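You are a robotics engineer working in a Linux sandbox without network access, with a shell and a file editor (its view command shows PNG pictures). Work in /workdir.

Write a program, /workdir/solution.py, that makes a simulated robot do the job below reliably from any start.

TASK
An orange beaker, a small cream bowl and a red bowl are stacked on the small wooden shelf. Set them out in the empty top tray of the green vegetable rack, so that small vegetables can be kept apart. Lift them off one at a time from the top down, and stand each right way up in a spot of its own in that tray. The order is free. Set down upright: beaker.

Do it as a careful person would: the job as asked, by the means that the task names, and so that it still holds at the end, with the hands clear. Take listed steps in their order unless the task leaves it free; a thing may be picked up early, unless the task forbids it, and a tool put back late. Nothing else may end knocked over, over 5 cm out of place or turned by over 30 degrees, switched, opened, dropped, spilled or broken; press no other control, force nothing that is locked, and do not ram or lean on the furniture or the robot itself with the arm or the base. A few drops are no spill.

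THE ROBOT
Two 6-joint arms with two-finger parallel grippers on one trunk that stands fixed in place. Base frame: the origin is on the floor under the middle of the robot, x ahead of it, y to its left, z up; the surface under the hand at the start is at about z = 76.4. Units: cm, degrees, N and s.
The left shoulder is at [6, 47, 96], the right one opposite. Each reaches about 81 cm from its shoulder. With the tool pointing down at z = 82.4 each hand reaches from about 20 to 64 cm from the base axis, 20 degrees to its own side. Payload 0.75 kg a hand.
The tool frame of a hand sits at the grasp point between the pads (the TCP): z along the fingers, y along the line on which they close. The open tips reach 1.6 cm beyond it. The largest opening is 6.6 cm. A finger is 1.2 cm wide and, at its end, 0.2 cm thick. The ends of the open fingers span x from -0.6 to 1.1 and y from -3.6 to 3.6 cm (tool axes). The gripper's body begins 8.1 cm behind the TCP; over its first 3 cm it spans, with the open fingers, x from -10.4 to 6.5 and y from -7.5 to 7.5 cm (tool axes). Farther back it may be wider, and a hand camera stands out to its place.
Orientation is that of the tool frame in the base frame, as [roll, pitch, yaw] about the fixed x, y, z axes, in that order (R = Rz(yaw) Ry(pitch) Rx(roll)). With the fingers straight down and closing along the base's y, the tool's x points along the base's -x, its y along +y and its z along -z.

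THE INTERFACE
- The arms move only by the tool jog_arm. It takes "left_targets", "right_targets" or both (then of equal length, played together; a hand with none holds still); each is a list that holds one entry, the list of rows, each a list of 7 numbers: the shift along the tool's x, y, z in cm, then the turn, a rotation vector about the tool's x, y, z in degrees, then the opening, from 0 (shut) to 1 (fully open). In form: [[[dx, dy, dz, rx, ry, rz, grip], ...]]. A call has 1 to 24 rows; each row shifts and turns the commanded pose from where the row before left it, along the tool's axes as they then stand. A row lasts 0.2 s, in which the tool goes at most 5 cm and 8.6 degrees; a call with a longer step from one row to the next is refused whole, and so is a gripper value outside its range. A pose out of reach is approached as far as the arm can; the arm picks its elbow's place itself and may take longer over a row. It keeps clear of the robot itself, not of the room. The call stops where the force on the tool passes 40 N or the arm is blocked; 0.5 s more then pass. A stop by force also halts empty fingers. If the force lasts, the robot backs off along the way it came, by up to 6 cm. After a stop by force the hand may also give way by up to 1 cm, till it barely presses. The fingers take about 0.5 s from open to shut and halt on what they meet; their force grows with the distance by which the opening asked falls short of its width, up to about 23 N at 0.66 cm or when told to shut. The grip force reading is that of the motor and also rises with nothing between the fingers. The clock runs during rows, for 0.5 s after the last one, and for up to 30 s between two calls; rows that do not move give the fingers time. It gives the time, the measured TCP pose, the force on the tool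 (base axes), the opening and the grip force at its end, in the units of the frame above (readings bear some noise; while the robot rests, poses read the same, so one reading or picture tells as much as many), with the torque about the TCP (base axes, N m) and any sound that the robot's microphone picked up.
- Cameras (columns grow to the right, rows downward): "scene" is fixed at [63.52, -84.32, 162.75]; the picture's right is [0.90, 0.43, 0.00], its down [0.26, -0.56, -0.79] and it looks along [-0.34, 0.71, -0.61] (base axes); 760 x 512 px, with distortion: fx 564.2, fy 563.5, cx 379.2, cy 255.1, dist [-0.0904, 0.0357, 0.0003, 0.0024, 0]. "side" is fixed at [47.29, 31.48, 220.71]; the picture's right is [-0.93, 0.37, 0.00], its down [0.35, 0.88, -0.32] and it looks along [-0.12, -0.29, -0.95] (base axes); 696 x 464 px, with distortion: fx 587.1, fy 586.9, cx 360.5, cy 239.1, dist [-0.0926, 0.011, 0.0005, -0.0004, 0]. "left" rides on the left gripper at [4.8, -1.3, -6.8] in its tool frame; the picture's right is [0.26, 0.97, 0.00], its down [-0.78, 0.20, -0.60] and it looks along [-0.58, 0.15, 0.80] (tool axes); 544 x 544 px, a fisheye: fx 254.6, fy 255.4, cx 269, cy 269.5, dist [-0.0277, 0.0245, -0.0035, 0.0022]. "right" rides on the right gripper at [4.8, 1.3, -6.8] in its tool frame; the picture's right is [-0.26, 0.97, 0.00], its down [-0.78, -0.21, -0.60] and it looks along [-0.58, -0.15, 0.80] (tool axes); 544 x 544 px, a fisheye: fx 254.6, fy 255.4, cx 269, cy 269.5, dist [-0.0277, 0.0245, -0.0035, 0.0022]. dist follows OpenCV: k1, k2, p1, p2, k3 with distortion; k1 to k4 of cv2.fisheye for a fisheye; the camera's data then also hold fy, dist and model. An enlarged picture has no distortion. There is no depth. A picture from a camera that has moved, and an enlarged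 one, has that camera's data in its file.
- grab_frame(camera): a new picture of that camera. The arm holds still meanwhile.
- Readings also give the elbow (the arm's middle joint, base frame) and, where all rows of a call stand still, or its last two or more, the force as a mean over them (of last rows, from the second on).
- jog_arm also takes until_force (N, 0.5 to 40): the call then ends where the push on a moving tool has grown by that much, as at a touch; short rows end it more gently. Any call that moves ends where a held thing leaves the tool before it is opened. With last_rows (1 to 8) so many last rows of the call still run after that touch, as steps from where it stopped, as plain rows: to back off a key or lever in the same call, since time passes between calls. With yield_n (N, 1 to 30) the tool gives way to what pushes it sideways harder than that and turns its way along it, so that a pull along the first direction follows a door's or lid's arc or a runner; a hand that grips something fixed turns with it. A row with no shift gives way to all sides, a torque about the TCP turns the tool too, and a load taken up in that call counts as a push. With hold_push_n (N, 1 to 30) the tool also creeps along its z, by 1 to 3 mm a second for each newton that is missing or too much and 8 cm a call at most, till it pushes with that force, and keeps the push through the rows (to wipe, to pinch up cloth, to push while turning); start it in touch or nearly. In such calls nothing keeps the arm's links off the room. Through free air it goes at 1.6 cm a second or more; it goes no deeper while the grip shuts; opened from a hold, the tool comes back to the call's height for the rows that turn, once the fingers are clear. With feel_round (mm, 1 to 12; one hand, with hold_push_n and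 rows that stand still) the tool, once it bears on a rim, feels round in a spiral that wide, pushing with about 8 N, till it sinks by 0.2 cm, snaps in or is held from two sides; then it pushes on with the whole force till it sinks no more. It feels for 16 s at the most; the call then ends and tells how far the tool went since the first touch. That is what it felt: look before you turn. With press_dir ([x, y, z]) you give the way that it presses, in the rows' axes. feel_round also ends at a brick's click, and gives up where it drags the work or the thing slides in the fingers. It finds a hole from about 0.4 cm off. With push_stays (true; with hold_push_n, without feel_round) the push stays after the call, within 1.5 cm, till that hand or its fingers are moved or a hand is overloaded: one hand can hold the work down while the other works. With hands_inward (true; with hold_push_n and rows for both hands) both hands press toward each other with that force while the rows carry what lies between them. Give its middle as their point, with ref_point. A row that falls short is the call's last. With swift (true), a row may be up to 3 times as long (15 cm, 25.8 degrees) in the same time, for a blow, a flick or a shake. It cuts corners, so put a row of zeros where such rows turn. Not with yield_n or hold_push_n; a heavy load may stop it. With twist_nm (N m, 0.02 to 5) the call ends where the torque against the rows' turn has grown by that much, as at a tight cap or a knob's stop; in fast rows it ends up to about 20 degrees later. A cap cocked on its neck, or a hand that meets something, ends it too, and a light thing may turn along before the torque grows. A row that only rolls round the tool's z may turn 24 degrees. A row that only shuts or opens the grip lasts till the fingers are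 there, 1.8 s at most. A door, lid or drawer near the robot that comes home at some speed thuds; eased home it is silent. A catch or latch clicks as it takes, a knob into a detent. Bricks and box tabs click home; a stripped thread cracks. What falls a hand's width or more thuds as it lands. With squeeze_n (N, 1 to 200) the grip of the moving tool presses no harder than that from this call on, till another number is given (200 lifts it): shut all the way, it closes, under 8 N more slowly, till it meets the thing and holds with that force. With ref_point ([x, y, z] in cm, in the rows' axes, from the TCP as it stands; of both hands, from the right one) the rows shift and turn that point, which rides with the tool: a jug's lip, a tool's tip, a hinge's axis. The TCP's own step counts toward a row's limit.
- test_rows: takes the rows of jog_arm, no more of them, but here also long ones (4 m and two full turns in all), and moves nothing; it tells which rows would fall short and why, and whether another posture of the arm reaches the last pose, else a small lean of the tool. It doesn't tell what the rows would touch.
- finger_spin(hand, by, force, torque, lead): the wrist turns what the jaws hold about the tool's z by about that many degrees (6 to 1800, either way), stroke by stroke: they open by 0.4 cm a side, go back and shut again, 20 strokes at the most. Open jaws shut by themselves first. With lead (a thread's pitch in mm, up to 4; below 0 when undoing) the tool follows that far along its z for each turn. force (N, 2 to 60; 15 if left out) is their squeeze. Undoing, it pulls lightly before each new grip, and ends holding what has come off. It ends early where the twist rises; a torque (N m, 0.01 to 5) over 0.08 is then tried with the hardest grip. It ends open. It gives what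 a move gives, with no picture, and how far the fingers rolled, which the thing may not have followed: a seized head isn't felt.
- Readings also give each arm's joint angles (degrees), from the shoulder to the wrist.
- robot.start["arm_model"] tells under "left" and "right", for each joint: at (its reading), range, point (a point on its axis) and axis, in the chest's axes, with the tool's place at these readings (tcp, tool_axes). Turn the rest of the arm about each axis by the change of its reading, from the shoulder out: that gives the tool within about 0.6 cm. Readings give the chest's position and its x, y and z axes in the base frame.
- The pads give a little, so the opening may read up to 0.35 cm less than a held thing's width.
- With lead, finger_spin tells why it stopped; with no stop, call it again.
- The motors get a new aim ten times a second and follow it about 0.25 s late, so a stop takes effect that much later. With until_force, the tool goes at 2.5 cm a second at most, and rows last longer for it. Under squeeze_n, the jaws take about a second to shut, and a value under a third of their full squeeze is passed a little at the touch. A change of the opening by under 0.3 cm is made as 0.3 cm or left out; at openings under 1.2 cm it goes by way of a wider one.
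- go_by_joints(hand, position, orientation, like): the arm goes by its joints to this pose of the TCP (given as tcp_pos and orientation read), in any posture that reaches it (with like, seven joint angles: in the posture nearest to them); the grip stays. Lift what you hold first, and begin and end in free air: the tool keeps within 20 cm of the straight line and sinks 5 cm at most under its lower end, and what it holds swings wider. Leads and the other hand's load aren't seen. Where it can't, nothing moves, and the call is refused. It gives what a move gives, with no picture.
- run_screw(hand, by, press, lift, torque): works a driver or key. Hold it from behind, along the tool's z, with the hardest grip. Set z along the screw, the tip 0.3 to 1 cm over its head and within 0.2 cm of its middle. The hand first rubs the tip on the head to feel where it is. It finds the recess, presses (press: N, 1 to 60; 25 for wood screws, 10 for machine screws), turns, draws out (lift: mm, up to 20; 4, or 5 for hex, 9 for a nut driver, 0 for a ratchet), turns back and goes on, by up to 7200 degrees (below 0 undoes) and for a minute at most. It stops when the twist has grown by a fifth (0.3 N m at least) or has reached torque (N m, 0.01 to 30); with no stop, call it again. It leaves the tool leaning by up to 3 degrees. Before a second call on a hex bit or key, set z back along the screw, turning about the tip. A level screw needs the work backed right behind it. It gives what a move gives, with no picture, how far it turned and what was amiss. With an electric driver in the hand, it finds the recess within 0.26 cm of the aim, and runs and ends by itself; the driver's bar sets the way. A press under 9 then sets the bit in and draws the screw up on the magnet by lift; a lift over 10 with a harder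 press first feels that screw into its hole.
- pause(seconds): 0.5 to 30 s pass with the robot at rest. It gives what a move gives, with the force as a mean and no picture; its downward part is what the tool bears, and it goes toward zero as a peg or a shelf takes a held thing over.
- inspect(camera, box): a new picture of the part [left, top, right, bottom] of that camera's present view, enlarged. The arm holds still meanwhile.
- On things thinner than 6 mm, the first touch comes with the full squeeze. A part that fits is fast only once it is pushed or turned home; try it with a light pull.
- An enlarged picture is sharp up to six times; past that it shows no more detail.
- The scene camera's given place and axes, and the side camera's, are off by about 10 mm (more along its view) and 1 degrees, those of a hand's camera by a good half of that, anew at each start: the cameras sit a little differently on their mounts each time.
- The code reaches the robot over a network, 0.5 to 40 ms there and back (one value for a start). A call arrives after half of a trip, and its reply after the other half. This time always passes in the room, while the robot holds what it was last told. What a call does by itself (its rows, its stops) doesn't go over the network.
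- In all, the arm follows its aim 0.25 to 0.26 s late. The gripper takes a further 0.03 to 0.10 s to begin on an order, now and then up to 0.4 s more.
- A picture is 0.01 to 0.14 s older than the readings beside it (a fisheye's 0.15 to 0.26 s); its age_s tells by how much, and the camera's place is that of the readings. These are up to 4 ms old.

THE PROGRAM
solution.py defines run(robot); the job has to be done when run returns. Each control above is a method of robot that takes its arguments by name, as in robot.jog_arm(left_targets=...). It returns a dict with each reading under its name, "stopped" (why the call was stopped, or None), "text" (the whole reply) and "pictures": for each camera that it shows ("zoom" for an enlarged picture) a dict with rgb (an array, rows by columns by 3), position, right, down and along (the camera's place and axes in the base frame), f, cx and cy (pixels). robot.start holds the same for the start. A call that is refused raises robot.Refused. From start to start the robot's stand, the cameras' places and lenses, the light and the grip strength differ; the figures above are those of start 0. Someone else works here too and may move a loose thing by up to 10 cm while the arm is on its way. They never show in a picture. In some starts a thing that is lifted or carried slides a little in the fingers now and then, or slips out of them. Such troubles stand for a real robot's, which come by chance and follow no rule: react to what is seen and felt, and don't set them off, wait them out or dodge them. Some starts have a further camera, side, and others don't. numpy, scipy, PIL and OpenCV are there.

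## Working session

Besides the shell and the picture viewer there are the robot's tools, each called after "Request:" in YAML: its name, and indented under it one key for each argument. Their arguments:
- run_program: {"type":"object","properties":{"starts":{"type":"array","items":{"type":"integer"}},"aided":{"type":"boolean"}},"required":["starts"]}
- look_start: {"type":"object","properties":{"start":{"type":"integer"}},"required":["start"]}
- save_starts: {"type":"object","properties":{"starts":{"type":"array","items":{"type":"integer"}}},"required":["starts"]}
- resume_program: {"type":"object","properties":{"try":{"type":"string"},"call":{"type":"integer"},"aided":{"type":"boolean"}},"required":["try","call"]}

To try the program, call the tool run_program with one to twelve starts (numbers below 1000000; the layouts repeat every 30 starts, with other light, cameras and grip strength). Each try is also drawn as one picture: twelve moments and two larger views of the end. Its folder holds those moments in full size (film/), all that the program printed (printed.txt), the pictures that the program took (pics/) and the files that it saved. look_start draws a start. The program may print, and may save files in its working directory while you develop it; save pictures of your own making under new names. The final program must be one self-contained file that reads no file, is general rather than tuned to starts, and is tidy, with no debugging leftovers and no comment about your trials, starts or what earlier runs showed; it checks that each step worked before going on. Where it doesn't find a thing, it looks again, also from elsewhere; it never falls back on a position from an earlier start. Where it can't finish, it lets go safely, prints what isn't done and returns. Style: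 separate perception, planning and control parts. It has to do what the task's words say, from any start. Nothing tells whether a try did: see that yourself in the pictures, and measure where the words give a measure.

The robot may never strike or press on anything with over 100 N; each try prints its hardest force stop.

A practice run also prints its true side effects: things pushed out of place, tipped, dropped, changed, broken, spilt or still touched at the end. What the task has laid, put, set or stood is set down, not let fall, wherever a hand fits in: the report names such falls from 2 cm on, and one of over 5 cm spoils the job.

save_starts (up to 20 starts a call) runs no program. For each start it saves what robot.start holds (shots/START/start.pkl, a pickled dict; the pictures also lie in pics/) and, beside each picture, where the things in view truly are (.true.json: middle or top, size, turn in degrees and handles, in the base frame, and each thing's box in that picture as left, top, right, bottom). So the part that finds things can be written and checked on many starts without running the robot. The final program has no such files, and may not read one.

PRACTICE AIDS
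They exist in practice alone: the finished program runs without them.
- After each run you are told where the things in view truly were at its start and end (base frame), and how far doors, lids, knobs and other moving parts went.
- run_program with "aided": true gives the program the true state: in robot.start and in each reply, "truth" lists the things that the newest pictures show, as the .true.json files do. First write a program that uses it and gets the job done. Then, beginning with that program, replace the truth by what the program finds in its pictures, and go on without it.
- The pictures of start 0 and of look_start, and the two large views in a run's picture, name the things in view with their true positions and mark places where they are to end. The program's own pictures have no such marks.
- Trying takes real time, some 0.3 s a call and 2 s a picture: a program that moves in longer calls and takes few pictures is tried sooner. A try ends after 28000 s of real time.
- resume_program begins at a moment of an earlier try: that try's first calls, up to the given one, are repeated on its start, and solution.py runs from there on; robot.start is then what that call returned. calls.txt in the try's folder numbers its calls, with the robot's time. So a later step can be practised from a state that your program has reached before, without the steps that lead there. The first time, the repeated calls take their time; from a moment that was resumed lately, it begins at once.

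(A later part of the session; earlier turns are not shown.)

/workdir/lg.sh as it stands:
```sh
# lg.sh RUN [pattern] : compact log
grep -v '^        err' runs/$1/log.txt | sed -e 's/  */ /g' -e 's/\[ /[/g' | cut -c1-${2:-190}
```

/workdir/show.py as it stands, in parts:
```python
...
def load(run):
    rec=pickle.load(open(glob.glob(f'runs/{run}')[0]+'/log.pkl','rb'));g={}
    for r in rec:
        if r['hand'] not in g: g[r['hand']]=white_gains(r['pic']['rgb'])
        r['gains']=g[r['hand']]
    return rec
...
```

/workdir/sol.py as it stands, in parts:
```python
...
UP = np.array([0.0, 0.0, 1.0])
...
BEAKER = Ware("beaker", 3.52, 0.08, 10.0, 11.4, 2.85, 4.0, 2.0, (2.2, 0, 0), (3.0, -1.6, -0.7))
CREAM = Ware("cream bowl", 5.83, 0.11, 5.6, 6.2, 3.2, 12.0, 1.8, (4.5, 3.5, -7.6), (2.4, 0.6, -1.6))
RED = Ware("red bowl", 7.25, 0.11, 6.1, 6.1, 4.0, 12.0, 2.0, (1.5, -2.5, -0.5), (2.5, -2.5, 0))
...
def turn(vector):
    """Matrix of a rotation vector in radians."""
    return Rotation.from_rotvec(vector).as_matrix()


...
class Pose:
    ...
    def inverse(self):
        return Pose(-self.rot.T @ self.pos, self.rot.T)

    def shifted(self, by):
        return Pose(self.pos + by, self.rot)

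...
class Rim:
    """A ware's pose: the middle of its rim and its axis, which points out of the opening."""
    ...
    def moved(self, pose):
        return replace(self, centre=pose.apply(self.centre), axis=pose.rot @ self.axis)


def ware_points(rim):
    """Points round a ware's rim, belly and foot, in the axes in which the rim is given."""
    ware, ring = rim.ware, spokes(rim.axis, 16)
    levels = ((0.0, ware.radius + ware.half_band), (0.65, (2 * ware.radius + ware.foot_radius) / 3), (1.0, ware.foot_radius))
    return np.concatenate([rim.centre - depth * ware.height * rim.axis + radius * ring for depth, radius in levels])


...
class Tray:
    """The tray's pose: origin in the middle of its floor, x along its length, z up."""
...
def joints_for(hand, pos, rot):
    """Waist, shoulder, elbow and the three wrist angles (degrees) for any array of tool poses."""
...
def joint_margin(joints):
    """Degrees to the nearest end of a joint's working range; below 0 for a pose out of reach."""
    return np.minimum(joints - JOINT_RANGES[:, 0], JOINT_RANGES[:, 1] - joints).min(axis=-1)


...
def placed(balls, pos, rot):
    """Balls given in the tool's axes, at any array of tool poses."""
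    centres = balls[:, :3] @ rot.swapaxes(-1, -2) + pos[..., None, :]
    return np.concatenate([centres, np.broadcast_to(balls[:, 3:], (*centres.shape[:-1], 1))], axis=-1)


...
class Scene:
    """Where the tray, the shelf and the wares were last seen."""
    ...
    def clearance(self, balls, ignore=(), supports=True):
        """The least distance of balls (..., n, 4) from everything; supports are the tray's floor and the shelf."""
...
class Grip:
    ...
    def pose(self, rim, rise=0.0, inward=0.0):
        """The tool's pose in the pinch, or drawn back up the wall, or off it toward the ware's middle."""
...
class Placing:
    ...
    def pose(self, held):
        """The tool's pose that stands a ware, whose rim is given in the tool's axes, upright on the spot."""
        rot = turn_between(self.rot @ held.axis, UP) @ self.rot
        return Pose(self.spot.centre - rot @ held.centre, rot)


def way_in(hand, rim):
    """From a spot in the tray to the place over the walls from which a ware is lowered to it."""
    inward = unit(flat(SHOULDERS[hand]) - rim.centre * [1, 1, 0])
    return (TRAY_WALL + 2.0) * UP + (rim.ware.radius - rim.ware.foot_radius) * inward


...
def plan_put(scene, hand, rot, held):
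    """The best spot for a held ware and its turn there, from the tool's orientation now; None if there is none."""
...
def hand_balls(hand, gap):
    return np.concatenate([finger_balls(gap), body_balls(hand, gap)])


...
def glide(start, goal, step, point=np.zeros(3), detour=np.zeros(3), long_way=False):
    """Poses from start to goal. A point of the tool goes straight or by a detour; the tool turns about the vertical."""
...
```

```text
truly, at the start (base frame, cm): beaker middle [39.0, 23.0, 92.9], turned -90.0 degrees; top vegetable tray top [42.0, -21.0, 76.4], turned -90.0 degrees; enamel bowl middle [39.0, 23.0, 90.0], turned -90.0 degrees; enamel bowl middle [39.0, 23.0, 89.5], turned -90.0 degrees; kitchen light switch middle [57.8, 20.0, 130.0], turned to 50.0 degrees (shut 0.0, open 50.0); meter key enter middle [53.6, 32.5, 125.4], slid to -0.0 (shut 0.0, open 0.3); meter key nine middle [53.6, 32.5, 129.1], slid to -0.0 (shut 0.0, open 0.3); orange lantern button middle [37.6, 46.0, 104.9], slid to -0.0 (shut 0.0, open 0.3); meter key zero middle [53.6, 36.0, 125.4], slid to -0.0 (shut 0.0, open 0.3); green lantern button middle [50.1, 30.5, 89.5], slid to -0.0 (shut 0.0, open 0.3); rechargeable lantern middle [42.0, 46.0, 111.8], turned -90.0 degrees; rechargeable lantern middle [54.5, 30.5, 96.4], turned -90.0 degrees; meter key six middle [53.6, 32.5, 132.8], slid to -0.0 (shut 0.0, open 0.3); meter key eight middle [53.6, 36.0, 129.1], slid to -0.0 (shut 0.0, open 0.3); meter key clear middle [53.6, 39.5, 125.4], slid to -0.0 (shut 0.0, open 0.3); meter key three middle [53.6, 32.5, 136.5], slid to -0.0 (shut 0.0, open 0.3)
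truly, at the end (base frame, cm): beaker middle [43.1, -40.7, 81.4], turned -157.0 degrees; top vegetable tray top [42.0, -21.0, 76.4], turned -90.0 degrees; enamel bowl middle [41.8, -25.3, 79.2], turned -129.0 degrees; enamel bowl middle [42.9, -7.2, 79.4], turned -120.0 degrees; orange lantern button middle [37.6, 46.0, 104.9], slid to -0.0 (shut 0.0, open 0.3); rechargeable lantern middle [42.0, 46.0, 111.8], turned -90.0 degrees; meter key enter middle [53.6, 32.5, 125.4], slid to -0.0 (shut 0.0, open 0.3); meter key zero middle [53.6, 36.0, 125.4], slid to -0.0 (shut 0.0, open 0.3); meter key nine middle [53.6, 32.5, 129.1], slid to -0.0 (shut 0.0, open 0.3); meter key clear middle [53.6, 39.5, 125.4], slid to -0.0 (shut 0.0, open 0.3); meter key eight middle [53.6, 36.0, 129.1], slid to -0.0 (shut 0.0, open 0.3); meter key six middle [53.6, 32.5, 132.8], slid to -0.0 (shut 0.0, open 0.3); meter key seven middle [53.6, 39.5, 129.1], slid to -0.0 (shut 0.0, open 0.3); meter key five middle [53.6, 36.0, 132.8], slid to -0.0 (shut 0.0, open 0.3); green lantern button middle [50.1, 30.5, 89.5], slid to -0.0 (shut 0.0, open 0.3); meter key four middle [53.6, 39.5, 132.8], slid to -0.0 (shut 0.0, open 0.3)
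truly, parts that move: kitchen light switch turns from 0 (shut) to 50 (open) degrees: 50 at the start, 50 to 50 on the way, 50 at the end; meter key enter slides from 0 (shut) to 3 (open) mm: -0 at the start, -0 to -0 on the way, -0 at the end; meter key nine slides from 0 (shut) to 3 (open) mm: -0 at the start, -0 to -0 on the way, -0 at the end; orange lantern button slides from 0 (shut) to 3 (open) mm: -0 at the start, -0 to -0 on the way, -0 at the end; meter key zero slides from 0 (shut) to 3 (open) mm: -0 at the start, -0 to -0 on the way, -0 at the end; green lantern button slides from 0 (shut) to 3 (open) mm: -0 at the start, -0 to -0 on the way, -0 at the end; meter key six slides from 0 (shut) to 3 (open) mm: -0 at the start, -0 to -0 on the way, -0 at the end; meter key eight slides from 0 (shut) to 3 (open) mm: -0 at the start, -0 to -0 on the way, -0 at the end
Done.

start 22: the program ran to its end; ended at 229 s after 200 calls; force stops 0; side effects: none; picture: runs/014_start22/film.png
truly, at the start (base frame, cm): beaker middle [39.0, 18.0, 92.9], turned -90.0 degrees; top vegetable tray top [42.0, -26.0, 76.4], turned -90.0 degrees; enamel bowl middle [39.0, 18.0, 90.0], turned -90.0 degrees; enamel bowl middle [39.0, 18.0, 89.5], turned -90.0 degrees; meter key enter middle [53.6, 27.5, 125.4], slid to -0.0 (shut 0.0, open 0.3); kitchen light switch middle [57.8, 15.0, 130.0], turned to 50.0 degrees (shut 0.0, open 50.0); orange lantern button middle [37.6, 41.0, 104.9], slid to -0.0 (shut 0.0, open 0.3); meter key nine middle [53.6, 27.5, 129.1], slid to -0.0 (shut 0.0, open 0.3); rechargeable lantern middle [42.0, 41.0, 111.8], turned -90.0 degrees; green lantern button middle [50.1, 25.5, 89.5], slid to -0.0 (shut 0.0, open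 0.3); rechargeable lantern middle [54.5, 25.5, 96.4], turned -90.0 degrees; meter key six middle [53.6, 27.5, 132.8], slid to -0.0 (shut 0.0, open 0.3); meter key three middle [53.6, 27.5, 136.5], slid to -0.0 (shut 0.0, open 0.3); meter key two middle [53.6, 31.0, 136.5], slid to -0.0 (shut 0.0, open 0.3); galley light switch middle [57.8, 15.0, 142.0], turned to 50.0 degrees (shut 0.0, open 50.0); meter key one middle [53.6, 34.5, 136.5], slid to -0.0 (shut 0.0, open 0.3)
truly, at the end (base frame, cm): beaker middle [43.7, -44.5, 81.4], turned 172.0 degrees; top vegetable tray top [42.0, -26.0, 76.4], turned -90.0 degrees; enamel bowl middle [42.6, -29.0, 79.2], turned 140.0 degrees; enamel bowl middle [42.5, -11.2, 79.4], turned -133.0 degrees; orange lantern button middle [37.6, 41.0, 104.9], slid to -0.0 (shut 0.0, open 0.3); rechargeable lantern middle [42.0, 41.0, 111.8], turned -90.0 degrees; meter key enter middle [53.6, 27.5, 125.4], slid to -0.0 (shut 0.0, open 0.3); meter key nine middle [53.6, 27.5, 129.1], slid to -0.0 (shut 0.0, open 0.3); meter key six middle [53.6, 27.5, 132.8], slid to -0.0 (shut 0.0, open 0.3); green lantern button middle [50.1, 25.5, 89.5], slid to -0.0 (shut 0.0, open 0.3); meter key three middle [53.6, 27.5, 136.5], slid to -0.0 (shut 0.0, open 0.3); meter key two middle [53.6, 31.0, 136.5], slid to -0.0 (shut 0.0, open 0.3); meter key one middle [53.6, 34.5, 136.5], slid to -0.0 (shut 0.0, open 0.3); rechargeable lantern middle [54.5, 25.5, 96.4], turned -90.0 degrees
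truly, parts that move: meter key enter slides from 0 (shut) to 3 (open) mm: -0 at the start, -0 to -0 on the way, -0 at the end; kitchen light switch turns from 0 (shut) to 50 (open) degrees: 50 at the start, 50 to 50 on the way, 50 at the end; orange lantern button slides from 0 (shut) to 3 (open) mm: -0 at the start, -0 to -0 on the way, -0 at the end; meter key nine slides from 0 (shut) to 3 (open) mm: -0 at the start, -0 to -0 on the way, -0 at the end; green lantern button slides from 0 (shut) to 3 (open) mm: -0 at the start, -0 to -0 on the way, -0 at the end; meter key six slides from 0 (shut) to 3 (open) mm: -0 at the start, -0 to -0 on the way, -0 at the end; meter key three slides from 0 (shut) to 3 (open) mm: -0 at the start, -0 to -0 on the way, -0 at the end; meter key two slides from 0 (shut) to 3 (open) mm: -0 at the start, -0 to -0 on the way, -0 at the end
Trouble: stopped in row 11 (left hand): the held thing left the tool; the commanded pose is now the measured one
Trouble: the cream bowl is not in the hand
Done.

start 23: the program ran to its end; ended at 198 s after 178 calls; force stops 0; side effects: none; picture: runs/014_start23/film.png
truly, at the start (base frame, cm): beaker middle [39.0, 23.0, 92.9], turned -90.0 degrees; top vegetable tray top [42.0, -21.0, 76.4], turned -90.0 degrees; enamel bowl middle [39.0, 23.0, 90.0], turned -90.0 degrees; enamel bowl middle [39.0, 23.0, 89.5], turned -90.0 degrees; meter key enter middle [53.6, 32.5, 125.4], slid to -0.0 (shut 0.0, open 0.3); kitchen light switch middle [57.8, 20.0, 130.0], turned to 50.0 degrees (shut 0.0, open 50.0); rechargeable lantern middle [42.0, 46.0, 111.8], turned -90.0 degrees; meter key nine middle [53.6, 32.5, 129.1], slid to -0.0 (shut 0.0, open 0.3); meter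 key zero middle [53.6, 36.0, 125.4], slid to -0.0 (shut 0.0, open 0.3); green lantern button middle [50.1, 30.5, 89.5], slid to -0.0 (shut 0.0, open 0.3); rechargeable lantern middle [54.5, 30.5, 96.4], turned -90.0 degrees; meter key six middle [53.6, 32.5, 132.8], slid to -0.0 (shut 0.0, open 0.3); meter key eight middle [53.6, 36.0, 129.1], slid to -0.0 (shut 0.0, open 0.3); meter key clear middle [53.6, 39.5, 125.4], slid to -0.0 (shut 0.0, open 0.3); meter key five middle [53.6, 36.0, 132.8], slid to -0.0 (shut 0.0, open 0.3); meter key three middle [53.6, 32.5, 136.5], slid to -0.0 (shut 0.0, open 0.3)
truly, at the end (base frame, cm): beaker middle [42.8, -40.5, 81.4], turned -176.0 degrees; top vegetable tray top [42.0, -21.0, 76.4], turned -90.0 degrees; enamel bowl middle [42.0, -26.2, 79.2], turned -126.0 degrees; enamel bowl middle [43.8, -6.4, 79.4], turned -115.0 degrees; rechargeable lantern middle [42.0, 46.0, 111.8], turned -90.0 degrees; meter key enter middle [53.6, 32.5, 125.4], slid to -0.0 (shut 0.0, open 0.3); meter key zero middle [53.6, 36.0, 125.4], slid to -0.0 (shut 0.0, open 0.3); meter key nine middle [53.6, 32.5, 129.1], slid to -0.0 (shut 0.0, open 0.3); meter key clear middle [53.6, 39.5, 125.4], slid to -0.0 (shut 0.0, open 0.3); meter key eight middle [53.6, 36.0, 129.1], slid to -0.0 (shut 0.0, open 0.3); meter key six middle [53.6, 32.5, 132.8], slid to -0.0 (shut 0.0, open 0.3); meter key seven middle [53.6, 39.5, 129.1], slid to -0.0 (shut 0.0, open 0.3); meter key five middle [53.6, 36.0, 132.8], slid to -0.0 (shut 0.0, open 0.3); meter key four middle [53.6, 39.5, 132.8], slid to -0.0 (shut 0.0, open 0.3); meter key three middle [53.6, 32.5, 136.5], slid to -0.0 (shut 0.0, open 0.3); meter key two middle [53.6, 36.0, 136.5], slid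 to -0.0 (shut 0.0, open 0.3)
truly, parts that move: meter key enter slides from 0 (shut) to 3 (open) mm: -0 at the start, -0 to -0 on the way, -0 at the end; kitchen light switch turns from 0 (shut) to 50 (open) degrees: 50 at the start, 50 to 50 on the way, 50 at the end; meter key nine slides from 0 (shut) to 3 (open) mm: -0 at the start, -0 to -0 on the way, -0 at the end; meter key zero slides from 0 (shut) to 3 (open) mm: -0 at the start, -0 to -0 on the way, -0 at the end; green lantern button slides from 0 (shut) to 3 (open) mm: -0 at the start, -0 to -0 on the way, -0 at the end; meter key six slides from 0 (shut) to 3 (open) mm: -0 at the start, -0 to -0 on the way, -0 at the end; meter key eight slides from 0 (shut) to 3 (open) mm: -0 at the start, -0 to -0 on the way, -0 at the end; meter key clear slides from 0 (shut) to 3 (open) mm: -0 at the start, -0 to -0 on the way, -0 at the end
Done.

start 24: the program ran to its end; ended at 188 s after 171 calls; force stops 0; side effects: none; picture: runs/014_start24/film.png
truly, at the start (base frame, cm): beaker middle [39.0, 18.0, 92.9], turned -90.0 degrees; top vegetable tray top [42.0, -26.0, 76.4], turned -90.0 degrees; enamel bowl middle [39.0, 18.0, 90.0], turned -90.0 degrees; enamel bowl middle [39.0, 18.0, 89.5], turned -90.0 degrees; kitchen light switch middle [57.8, 15.0, 130.0], turned to 50.0 degrees (shut 0.0, open 50.0); orange lantern button middle [37.6, 41.0, 104.9], slid to -0.0 (shut 0.0, open 0.3); green lantern button middle [50.1, 25.5, 89.5], slid to -0.0 (shut 0.0, open 0.3); rechargeable lantern middle [42.0, 41.0, 111.8], turned -90.0 degrees; rechargeable lantern middle [54.5, 25.5, 96.4], turned -90.0 degrees; galley light switch middle [57.8, 15.0, 142.0], turned to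 50.0 degrees (shut 0.0, open 50.0)
truly, at the end (base frame, cm): beaker middle [41.8, -45.7, 81.4], turned -134.0 degrees; top vegetable tray top [42.0, -26.0, 76.4], turned -90.0 degrees; enamel bowl middle [42.1, -29.1, 79.2], turned -148.0 degrees; enamel bowl middle [42.3, -11.9, 79.4], turned -134.0 degrees; orange lantern button middle [37.6, 41.0, 104.9], slid to -0.0 (shut 0.0, open 0.3); rechargeable lantern middle [42.0, 41.0, 111.8], turned -90.0 degrees; battery charge switch middle [31.8, 56.0, 93.0], turned to -0.0 degrees (shut 0.0, open 50.0); green lantern button middle [50.1, 25.5, 89.5], slid to -0.0 (shut 0.0, open 0.3); rechargeable lantern middle [54.5, 25.5, 96.4], turned -90.0 degrees; backup power switch middle [31.8, 62.0, 93.0], turned to -0.0 degrees (shut 0.0, open 50.0); kitchen light switch middle [57.8, 15.0, 130.0], turned to 50.0 degrees (shut 0.0, open 50.0)
truly, parts that move: kitchen light switch turns from 0 (shut) to 50 (open) degrees: 50 at the start, 50 to 50 on the way, 50 at the end; orange lantern button slides from 0 (shut) to 3 (open) mm: -0 at the start, -0 to -0 on the way, -0 at the end; green lantern button slides from 0 (shut) to 3 (open) mm: -0 at the start, -0 to -0 on the way, -0 at the end; galley light switch turns from 0 (shut) to 50 (open) degrees: 50 at the start, 50 to 50 on the way, 50 at the end; battery charge switch turns from 0 (shut) to 50 (open) degrees: -0 at the start, -0 to -0 on the way, -0 at the end; backup power switch turns from 0 (shut) to 50 (open) degrees: -0 at the start, -0 to -0 on the way, -0 at the end
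Done.

start 25: the program ran to its end; ended at 215 s after 187 calls; force stops 0; side effects: none; picture: runs/014_start25/film.png
truly, at the start (base frame, cm): beaker middle [39.0, 23.0, 92.9], turned -90.0 degrees; top vegetable tray top [42.0, -21.0, 76.4], turned -90.0 degrees; enamel bowl middle [39.0, 23.0, 90.0], turned -90.0 degrees; enamel bowl middle [39.0, 23.0, 89.5], turned -90.0 degrees; kitchen light switch middle [57.8, 20.0, 130.0], turned to 50.0 degrees (shut 0.0, open 50.0); meter key enter middle [53.6, 32.5, 125.4], slid to -0.0 (shut 0.0, open 0.3); meter key nine middle [53.6, 32.5, 129.1], slid to -0.0 (shut 0.0, open 0.3); orange lantern button middle [37.6, 46.0, 104.9], slid to -0.0 (shut 0.0, open 0.3); green lantern button middle [50.1, 30.5, 89.5], slid to -0.0 (shut 0.0, open 0.3); meter key zero middle [53.6, 36.0, 125.4], slid to -0.0 (shut 0.0, open 0.3); rechargeable lantern middle [42.0, 46.0, 111.8], turned -90.0 degrees; rechargeable lantern middle [54.5, 30.5, 96.4], turned -90.0 degrees; meter key six middle [53.6, 32.5, 132.8], slid to -0.0 (shut 0.0, open 0.3); meter key eight middle [53.6, 36.0, 129.1], slid to -0.0 (shut 0.0, open 0.3); meter key clear middle [53.6, 39.5, 125.4], slid to -0.0 (shut 0.0, open 0.3); meter key three middle [53.6, 32.5, 136.5], slid to -0.0 (shut 0.0, open 0.3)
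truly, at the end (base frame, cm): beaker middle [41.2, -40.6, 81.4], turned -132.0 degrees; top vegetable tray top [42.0, -21.0, 76.4], turned -90.0 degrees; enamel bowl middle [41.4, -23.9, 79.2], turned -119.0 degrees; enamel bowl middle [42.6, -6.3, 79.4], turned -134.0 degrees; orange lantern button middle [37.6, 46.0, 104.9], slid to -0.0 (shut 0.0, open 0.3); rechargeable lantern middle [42.0, 46.0, 111.8], turned -90.0 degrees; meter key enter middle [53.6, 32.5, 125.4], slid to -0.0 (shut 0.0, open 0.3); meter key zero middle [53.6, 36.0, 125.4], slid to -0.0 (shut 0.0, open 0.3); meter key nine middle [53.6, 32.5, 129.1], slid to -0.0 (shut 0.0, open 0.3); meter key clear middle [53.6, 39.5, 125.4], slid to -0.0 (shut 0.0, open 0.3); meter key eight middle [53.6, 36.0, 129.1], slid to -0.0 (shut 0.0, open 0.3); meter key six middle [53.6, 32.5, 132.8], slid to -0.0 (shut 0.0, open 0.3); meter key seven middle [53.6, 39.5, 129.1], slid to -0.0 (shut 0.0, open 0.3); meter key five middle [53.6, 36.0, 132.8], slid to -0.0 (shut 0.0, open 0.3); meter key four middle [53.6, 39.5, 132.8], slid to -0.0 (shut 0.0, open 0.3); meter key three middle [53.6, 32.5, 136.5], slid to -0.0 (shut 0.0, open 0.3)
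truly, parts that move: kitchen light switch turns from 0 (shut) to 50 (open) degrees: 50 at the start, 50 to 50 on the way, 50 at the end; meter key enter slides from 0 (shut) to 3 (open) mm: -0 at the start, -0 to -0 on the way, -0 at the end; meter key nine slides from 0 (shut) to 3 (open) mm: -0 at the start, -0 to -0 on the way, -0 at the end; orange lantern button slides from 0 (shut) to 3 (open) mm: -0 at the start, -0 to -0 on the way, -0 at the end; green lantern button slides from 0 (shut) to 3 (open) mm: -0 at the start, -0 to -0 on the way, -0 at the end; meter key zero slides from 0 (shut) to 3 (open) mm: -0 at the start, -0 to -0 on the way, -0 at the end; meter key six slides from 0 (shut) to 3 (open) mm: -0 at the start, -0 to -0 on the way, -0 at the end; meter key eight slides from 0 (shut) to 3 (open) mm: -0 at the start, -0 to -0 on the way, -0 at the end
Trouble: the beaker has been moved
Done.
```

```bash
cd /workdir && sh lg.sh 014_start18 190 | awk '/PLAN red/{p=1} p' | grep -v grab_frame | sed -n 1,50p | cut -c1-170
```

```text
PLAN red bowl Grip(hand='right', azimuth=270, lean=-30)
 #106 t133 right rows 17 p [38.23 6.09 98.17] gap 2.21 gf 0.0 F [-11.3 -27.2 -6.4] 
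 RIM red bowl [38.48 13.72 93.28] tilt 4.9 sup 1.00 ext 0.68 pinch [0.32 -0.25 6.65] [0.52 -0.1 -0.85] true [39. 12.9 89.5] tilt 0
 #108 t134 right rows 5 p [37.8 5.68 95.69] gap 2.21 gf 0.1 F [12.1 26.4 1.8] 
 RIM red bowl [38.54 13.4 93.4 ] tilt 5.0 sup 1.00 ext 0.67 pinch [0.56 0.25 3.67] [0.5 -0.22 -0.84] true [39. 12.9 89.5] tilt 0
 #110 t135 right rows 2 p [38.04 5.51 95.2 ] gap 2.21 gf 0.0 F [12. 24.7 2. ] 
 #111 t137 right rows 5 p [37.97 5.83 93.31] gap 2.21 gf 0.0 F [1.9 3.6 7. ] 
 #112 t138 right rows 2 p [37.97 5.9 92.78] gap 2.21 gf 0.0 F [-9.8 -22.3 -2.8] 
 #113 t139 right rows 2 p [38.01 6.01 93.54] gap 2.21 gf 0.1 F [-2.2 -6.1 -8.3] 
 #114 t140 right rows 5 p [37.92 6.49 92.44] gap 2.21 gf 0.1 F [2.9 5.6 5.7] 
 RIM red bowl [38.59 13.22 93.24] tilt 4.7 sup 1.00 ext 0.62 pinch [0.54 0.44 -0.22] [0.5 -0.22 -0.84] true [39. 12.9 89.5] tilt 0
 #116 t142 right rows 3 p [37.85 6.49 92.14] gap 0.43 gf 32.7 F [-2.9 -6.7 2.7] 
 RIM red bowl [38.93 13.38 93.19] tilt 6.3 sup 1.00 ext 0.47 pinch [0.43 0.17 -0.24] [0.5 -0.19 -0.85] true [39.2 13. 89.6] tilt 1
 #118 t144 right rows 6 p [37.74 6.29 94.89] gap 0.43 gf 33.4 F [0.3 -1.3 -11. ] 
 RIM red bowl [38.78 13.23 95.87] tilt 5.3 sup 1.00 ext 0.47 pinch [0.45 0.18 -0.33] [0.5 -0.2 -0.84] true [39. 12.8 92.2] tilt 1
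 #120 t145 right rows 3 p [37.66 6.55 95.95] gap 0.43 gf 32.8 F [-2.1 -4.4 -9.7] 
 RIM red bowl [38.64 13.37 97. ] tilt 5.4 sup 0.98 ext 0.47 pinch [0.45 0.21 -0.42] [0.5 -0.2 -0.84] true [39. 13.1 93.3] tilt 1
PUT (array([38.97, -14.24, 82.22]), 0.59)
PRINT Trouble: the right hand has no free way
 RIM red bowl [38.65 13.38 97.02] tilt 5.4 sup 1.00 ext 0.47 pinch [0.45 0.2 -0.41] [0.5 -0.2 -0.84] true [39. 13.1 93.3] tilt 1
PUT (array([38.97, -14.24, 82.22]), 0.59)
PRINT Trouble: the right hand has no free way
 RIM red bowl [38.7 13.44 96.97] tilt 5.6 sup 1.00 ext 0.47 pinch [0.45 0.17 -0.31] [0.5 -0.2 -0.84] true [39. 13.1 93.3] tilt 1
PUT (array([38.97, -14.24, 82.22]), 0.61)
PRINT Trouble: the right hand has no free way
 RIM red bowl [38.69 13.43 97.01] tilt 5.5 sup 1.00 ext 0.47 pinch [0.45 0.18 -0.34] [0.5 -0.2 -0.84] true [39. 13.1 93.4] tilt 1
 #125 t147 right rows 3 p [37.51 6.5 95.89] gap 0.43 gf 33.2 F [-10.3 -27.3 -6.3] 
 RIM red bowl [38.42 13.46 96.34] tilt 0.7 sup 1.00 ext 0.47 pinch [0.45 0.19 -0.45] [0.5 -0.21 -0.84] true [38.9 12.8 92.8] tilt 5
 #127 t148 right rows 2 p [37.59 6.69 95.96] gap 0.43 gf 33.1 F [11.7 26.8 1.7] 
 RIM red bowl [38.55 13.69 96.41] tilt 0.4 sup 1.00 ext 0.47 pinch [0.46 0.17 -0.37] [0.5 -0.2 -0.84] true [39. 13. 92.8] tilt 5
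 #129 t149 right rows 4 p [37.51 6.53 94.55] gap 0.43 gf 33.3 F [12.6 30.3 1.3] 
 #130 t150 right rows 1 p [37.55 6.59 94.62] gap 0.43 gf 33.4 F [9.2 24.4 0. ] 
 #131 t151 right rows 1 p [37.55 6.57 94.17] gap 0.43 gf 33.0 F [10.8 26. 2.2] 
 #132 t152 right rows 1 p [37.57 6.44 93.58] gap 0.43 gf 32.8 F [10.9 28. 0.5] 
 #133 t152 right rows 1 p [37.56 6.34 93.24] gap 0.43 gf 33.0 F [11.6 27.6 -0.4] 
 #134 t153 right rows 1 p [37.6 6.42 93.29] gap 0.43 gf 32.9 F [10.7 24.3 1.2] 
 #135 t154 right rows 1 p [37.6 6.41 93.3 ] gap 0.43 gf 33.5 F [9.9 23.1 -2.8] 
 RIM red bowl [38.53 13.37 93.81] tilt 0.7 sup 1.00 ext 0.47 pinch [0.42 0.18 -0.41] [0.5 -0.21 -0.84] true [39.1 12.7 90.2] tilt 5
 #137 t155 right rows 3 p [37.57 6.33 93.33] gap 2.21 gf 0.1 F [2.3 4.1 -5.9] 
 RIM red bowl [38.7 12.85 93.17] tilt 4.6 sup 1.00 ext 0.66 pinch [0.23 0.86 0.73] [0.54 -0.14 -0.83] true [39.2 12.4 89.5] tilt 0
 #139 t157 right rows 8 p [37.62 5.52 98.3 ] gap 2.21 gf 0.0 F [-1.7 -1.9 -9.1] 
 RIM red bowl [38.65 13.17 93.41] tilt 4.7 sup 1.00 ext 0.65 pinch [0.43 0.19 6.78] [0.54 -0.14 -0.83] true [39.2 12.4 89.5] tilt 0
 #141 t163 right rows 24 p [39.32 -18.53 105.7 ] gap 6.58 gf 0.0 F [16.7 15.8 8.1] 
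 #142 t166 right rows 13 p [40.17 -30.8 109.53] gap 6.58 gf 0.1 F [14.4 8.5 9. ] 
 TRAY [41.24 -30.86 76.64] 88.4 [-3.35 2.03 0. ] 94.4
 RIM beaker [41.25 -51.32 86.45] tilt 1.1 sup 1.00 ext 1.00 pinch [1.62 -17.33 22.75] [-0.15 0.02 -0.99] true [42.6 -51.4 81.4] tilt 0
 RIM cream bowl [41.7 -35.08 82.08] tilt 0.3 sup 1.00 ext 1.00 pinch [0.06 0.8 27.68] [-0.14 0.02 -0.99] true [42.6 -35.2 79.2] tilt 0
 RIM red bowl NONE [39.2, 12.4, 89.5]
 #144 t171 left rows 18 p [37.21 16.24 111.48] gap 6.58 gf 0.0 F [1.9 -3.9 7.9] 
 RIM red bowl [39.91 14.04 92.66] tilt 3.2 sup 0.98 ext 0.98 pinch [-5.47 0.03 21.12] [-0.28 0.02 -0.96] true [39.2 12.4 89.5] tilt 0
```

```bash
cd /workdir && for s in 14 22; do sh lg.sh 014_start$s 170 | grep -v grab_frame | grep -B4 -A12 'PRINT Trouble: stopped' | cut -c1-150; echo; done
```

```text
 RIM beaker [39.35 18.53 98.36] tilt 3.8 sup 0.70 ext 0.46 pinch [0.4 -0.16 -0.03] [0.16 0.08 -0.98] true [39. 18. 92.9] tilt 0
 #16 t19 left rows 3 p [35.91 18.1 98.24] gap 0.29 gf 32.3 F [1.6 -3.2 8.9] 
 RIM beaker [39.32 18.63 98.61] tilt 2.8 sup 0.85 ext 0.38 pinch [0.45 -0.17 -0.45] [0.25 0.12 -0.96] true [39. 18.1 92.9] tilt 0
 #18 t22 left rows 11 p [36. 18.17 102.53] gap 0.0 gf 24.1 F [0.5 1. 0.7] stopped in row 8 (left hand): the held thing left the tool; the commanded po
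PRINT Trouble: stopped in row 8 (left hand): the held thing left the tool; the commanded pose is now the measured one
 RIM beaker NONE [38.8, 18.1, 92.9]
PRINT Trouble: the beaker is not in the hand
 #20 t25 left rows 10 p [17.17 25.9 115.44] gap 6.59 gf 0.0 F [6.2 -10.3 7. ] 
 TRAY [41.41 -26.52 76.52] 88.0 [-2.99 1.31 0. ] 108.0
 RIM beaker NONE [38.8, 18.1, 92.9]
 RIM cream bowl NONE [39.0, 18.0, 90.0]
 RIM red bowl NONE [39.0, 18.0, 89.5]
 #22 t29 left rows 16 p [39.35 19.53 111.1 ] gap 6.59 gf 0.0 F [-18.2 14.8 -13.6] 
 RIM beaker [39.26 18.87 97.77] tilt 2.3 sup 0.96 ext 0.96 pinch [2.46 -1.57 13.29] [0.01 0.02 -1. ] true [38.8 18.1 92.9] tilt 0
 RIM cream bowl [39.51 19.06 92.59] tilt 2.8 sup 0.95 ext 0.70 pinch [2.98 -4.42 18.29] [-0.01 0.03 -1. ] true [39. 18. 90.] tilt 0
 RIM red bowl [39.54 19.12 92.69] tilt 2.9 sup 0.98 ext 0.98 pinch [3.94 -5.56 18.06] [-0.05 0.02 -1. ] true [39. 18. 89.5] tilt 0
PLAN beaker Grip(hand='left', azimuth=180, lean=10)

 RIM cream bowl [39.01 17.91 92.99] tilt 2.3 sup 0.98 ext 0.68 pinch [0.43 -0.53 0.07] [-0.17 0.2 -0.97] true [39. 18. 90.] tilt 0
 #86 t97 left rows 3 p [34.54 14.95 92.91] gap 0.24 gf 27.4 F [0. -1.5 7.6] 
 RIM cream bowl [39.17 18.28 93.04] tilt 1.8 sup 0.90 ext 0.47 pinch [0.45 -0.23 -0.07] [-0.16 0.21 -0.96] true [39.1 18.4 90. ] tilt 1
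 #88 t100 left rows 12 p [34.61 14.96 100.33] gap 0.0 gf 21.6 F [-1.5 2.9 -2.9] stopped in row 11 (left hand): the held thing left the tool; the comma
PRINT Trouble: stopped in row 11 (left hand): the held thing left the tool; the commanded pose is now the measured one
 RIM cream bowl NONE [38.5, 17.8, 90.0]
PRINT Trouble: the cream bowl is not in the hand
 #90 t103 left rows 10 p [17.16 26.18 115.44] gap 6.61 gf 0.1 F [1. -0.9 -9.4] 
 TRAY [42.26 -25.56 76.72] 89.2 [0.18 2.69 0. ] 91.2
 RIM beaker [43.63 -44.14 86.36] tilt 1.2 sup 1.00 ext 1.00 pinch [1.02 -15.02 23.26] [-0.11 0.01 -0.99] true [43.7 -44.5 81.4] tilt 0
 RIM cream bowl NONE [38.5, 17.8, 90.0]
 RIM red bowl NONE [38.9, 17.9, 89.5]
 #92 t108 left rows 16 p [39.51 18.68 111.24] gap 6.61 gf 0.0 F [-18.2 14.8 -14.4] 
 RIM cream bowl [39.49 18.19 92.65] tilt 2.1 sup 1.00 ext 1.00 pinch [4.74 -3.12 18.32] [-0.05 0.01 -1. ] true [38.5 17.8 90. ] tilt 0
 RIM red bowl [40. 18.44 92.75] tilt 0.8 sup 0.90 ext 0.90 pinch [-2.34 -6.27 18.61] [-0.03 -0.01 -1. ] true [38.9 17.9 89.5] tilt 0
PLAN cream bowl Grip(hand='left', azimuth=210, lean=0)
 #94 t113 left rows 19 p [34.93 14.62 99.17] gap 1.36 gf 0.2 F [1.1 0.6 3.4] 
```

```bash
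cd /workdir && grep -n 'RIM red bowl\|TRAY' runs/014_start18/log.txt | head -8 | cut -c1-120; cat > t28.py <<'E'
import pickle
from sol import *
np.set_printoptions(precision=1,suppress=True,linewidth=200)
R=pickle.load(open('runs/014_start18/log.pkl','rb'))
r=[x for x in R if x['n']==121][0]
P=Pose(*r['tool']);c,a=r['rims'][0][1][:2];held=Rim(RED,c,a).moved(P.inverse())
S=Scene(Tray(Pose(np.array([41.6,-30.9,76.2]),turn(np.radians(88.4)*UP))));S.stack_foot=np.array([39.9,14,86.6])
S.rims={BEAKER:Rim(BEAKER,np.array([41.2,-51.3,86.4]),UP),CREAM:Rim(CREAM,np.array([41.7,-35,82.]),UP),RED:Rim(RED,np.array([38.6,13.2,93.2]),UP)}
T=plan_put(S,'right',P.rot,held);print(T.spot.centre,T.score)
Q=T.pose(held).shifted(way_in('right',T.spot))
print(joints_for('right',P.pos,P.rot),joints_for('right',Q.pos,Q.rot))
balls=np.concatenate([hand_balls('right',.4),np.pad(ware_points(held),((0,0),(0,1)))])
for lw in (False,True):
  for rise in (0,4):
    poses=[P]+glide(P,Q,2.0,held.centre,rise*UP,lw)
    pos,rot=np.array([p.pos for p in poses]),np.array([p.rot for p in poses])
    J=joints_for('right',pos,rot)
    print(lw,rise,'margin',joint_margin(J)[::2],'dJ',np.abs(np.diff(J,axis=0)).max())
    print('   room',S.clearance(placed(balls,pos,rot),{RED})[::2])
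    if not lw and not rise: print(J[::2])
E
python3 t28.py
```

```text
6:   TRAY [ 40.94 -30.98  76.52] 88.8 [-3.65  2.12  0.  ] 107.2
9:   RIM red bowl NONE [39.0, 13.0, 89.5]
15:   RIM red bowl [39.77 13.67 93.7 ] tilt 3.2 sup 0.98 ext 0.78 pinch [ 2.79 -4.13 16.54] [-0.23 -0.01 -0.97] true [39
44:   TRAY [ 41.23 -31.08  76.6 ] 88.6 [-3.64  2.01  0.  ] 99.2
51:   TRAY [ 41.46 -30.68  76.67] 87.4 [-3.99  2.64  0.  ] 80.0
105:   TRAY [ 42.33 -31.52  76.28] 87.7 [-2.03  3.55  0.  ] 40.8
165:   TRAY [ 41.39 -30.84  76.12] 88.0 [-3.88  0.7   0.  ] 34.4
196:   RIM red bowl [38.48 13.72 93.28] tilt 4.9 sup 1.00 ext 0.68 pinch [ 0.32 -0.25  6.65] [ 0.52 -0.1  -0.85] true [3
[ 39.1 -14.3  82.3] 0.5746011739794743
[  65.6   39.3   56.   -22.9   60.4 -102.2] [ 26.8   7.1 119.4  37.7  31.8 136.5]
False 0 margin [ 26.   34.   32.9  27.   22.   18.2   3.9 -10.    7.8  18.3] dJ 350.9462276999312
   room [2.8 3.3 2.7 2.1 1.7 1.2 2.3 2.4 3.8 4.4]
[[  65.6   39.3   56.   -22.9   60.4 -102.2]
 [  63.1   32.    69.8  -21.6   51.9 -107.4]
 [  60.2   26.3   80.5  -19.3   44.9 -114.3]
 [  56.9   21.6   89.3  -15.8   39.  -123.1]
 [  53.3   17.7   96.7  -10.7   34.  -134.2]
 [  49.2   14.4  102.9   -3.4   30.2 -147.8]
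 [  44.8   11.7  108.1    5.9   27.8 -164.1]
 [  40.     9.6  112.4   16.4   27.   178. ]
 [  34.8    8.2  115.9   26.5   27.9  160.2]
 [  29.5    7.3  118.4   34.6   30.3  143.9]]
False 4 margin [ 26.   33.2  38.7  37.   32.6  28.9  22.8  12.    0.1 -11.8   2.3  17.   19.8] dJ 353.76671372090755
   room [2.8 3.5 4.4 5.3 6.  5.6 5.3 5.1 4.9 5.2 5.  5.4 4.3]
True 0 margin [ 26.   25.4  23.3  19.6  14.    5.8 -10.2 -18.8 -18.8 -18.8 -18.8 -18.8 -18.8 -18.8 -18.8 -18.8 -18.8 -18.8 -18.8 -18.8 -18.8 -18.8 -18.8 -18.8 -18.8 -18.8 -18.8 -18.8 -18.8 -18.8  -1.   16.3  23.3
  28.6  33.4  37.8  42.1  40.2  34.2  28.4  22.6] dJ 17.775476991284165
   room [ 2.8  3.5  3.5  3.5  3.4  3.2  3.1  3.   2.8  2.7  2.5  2.   1.6  1.3  1.2  1.4  1.7  1.5  1.4  0.4 -1.2 -1.9 -1.6 -0.4  1.   0.1 -0.5 -0.9 -1.1 -1.2 -1.  -0.5  0.3  1.4  2.2  2.8  3.6  4.6  4.5
  4.4  4.3]
True 4 margin [ 26.   24.8  22.1  17.5  10.8   0.1 -18.8 -18.8 -18.8 -18.8 -18.8 -18.8 -18.8 -18.8 -18.8 -18.8 -18.8 -18.8 -18.8 -18.8 -18.8 -18.8 -18.8 -18.8 -18.8 -18.8 -18.8 -18.8 -18.8 -18.8 -18.8   9.9  24.
  30.1  35.   39.4  43.5  42.   35.5  29.2  22.9] dJ 18.50909337397227
   room [ 2.8  3.5  3.5  3.6  3.7  3.8  4.1  4.3  4.3  3.3  2.6  2.   1.6  1.3  1.2  1.4  2.   2.8  2.3  0.4 -1.2 -1.9 -1.6 -0.4  1.   0.1 -0.5 -0.9 -1.1 -1.2 -1.  -0.5  0.3  1.4  2.2  2.8  3.6  4.8  5.1
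  4.8  4.4]
```

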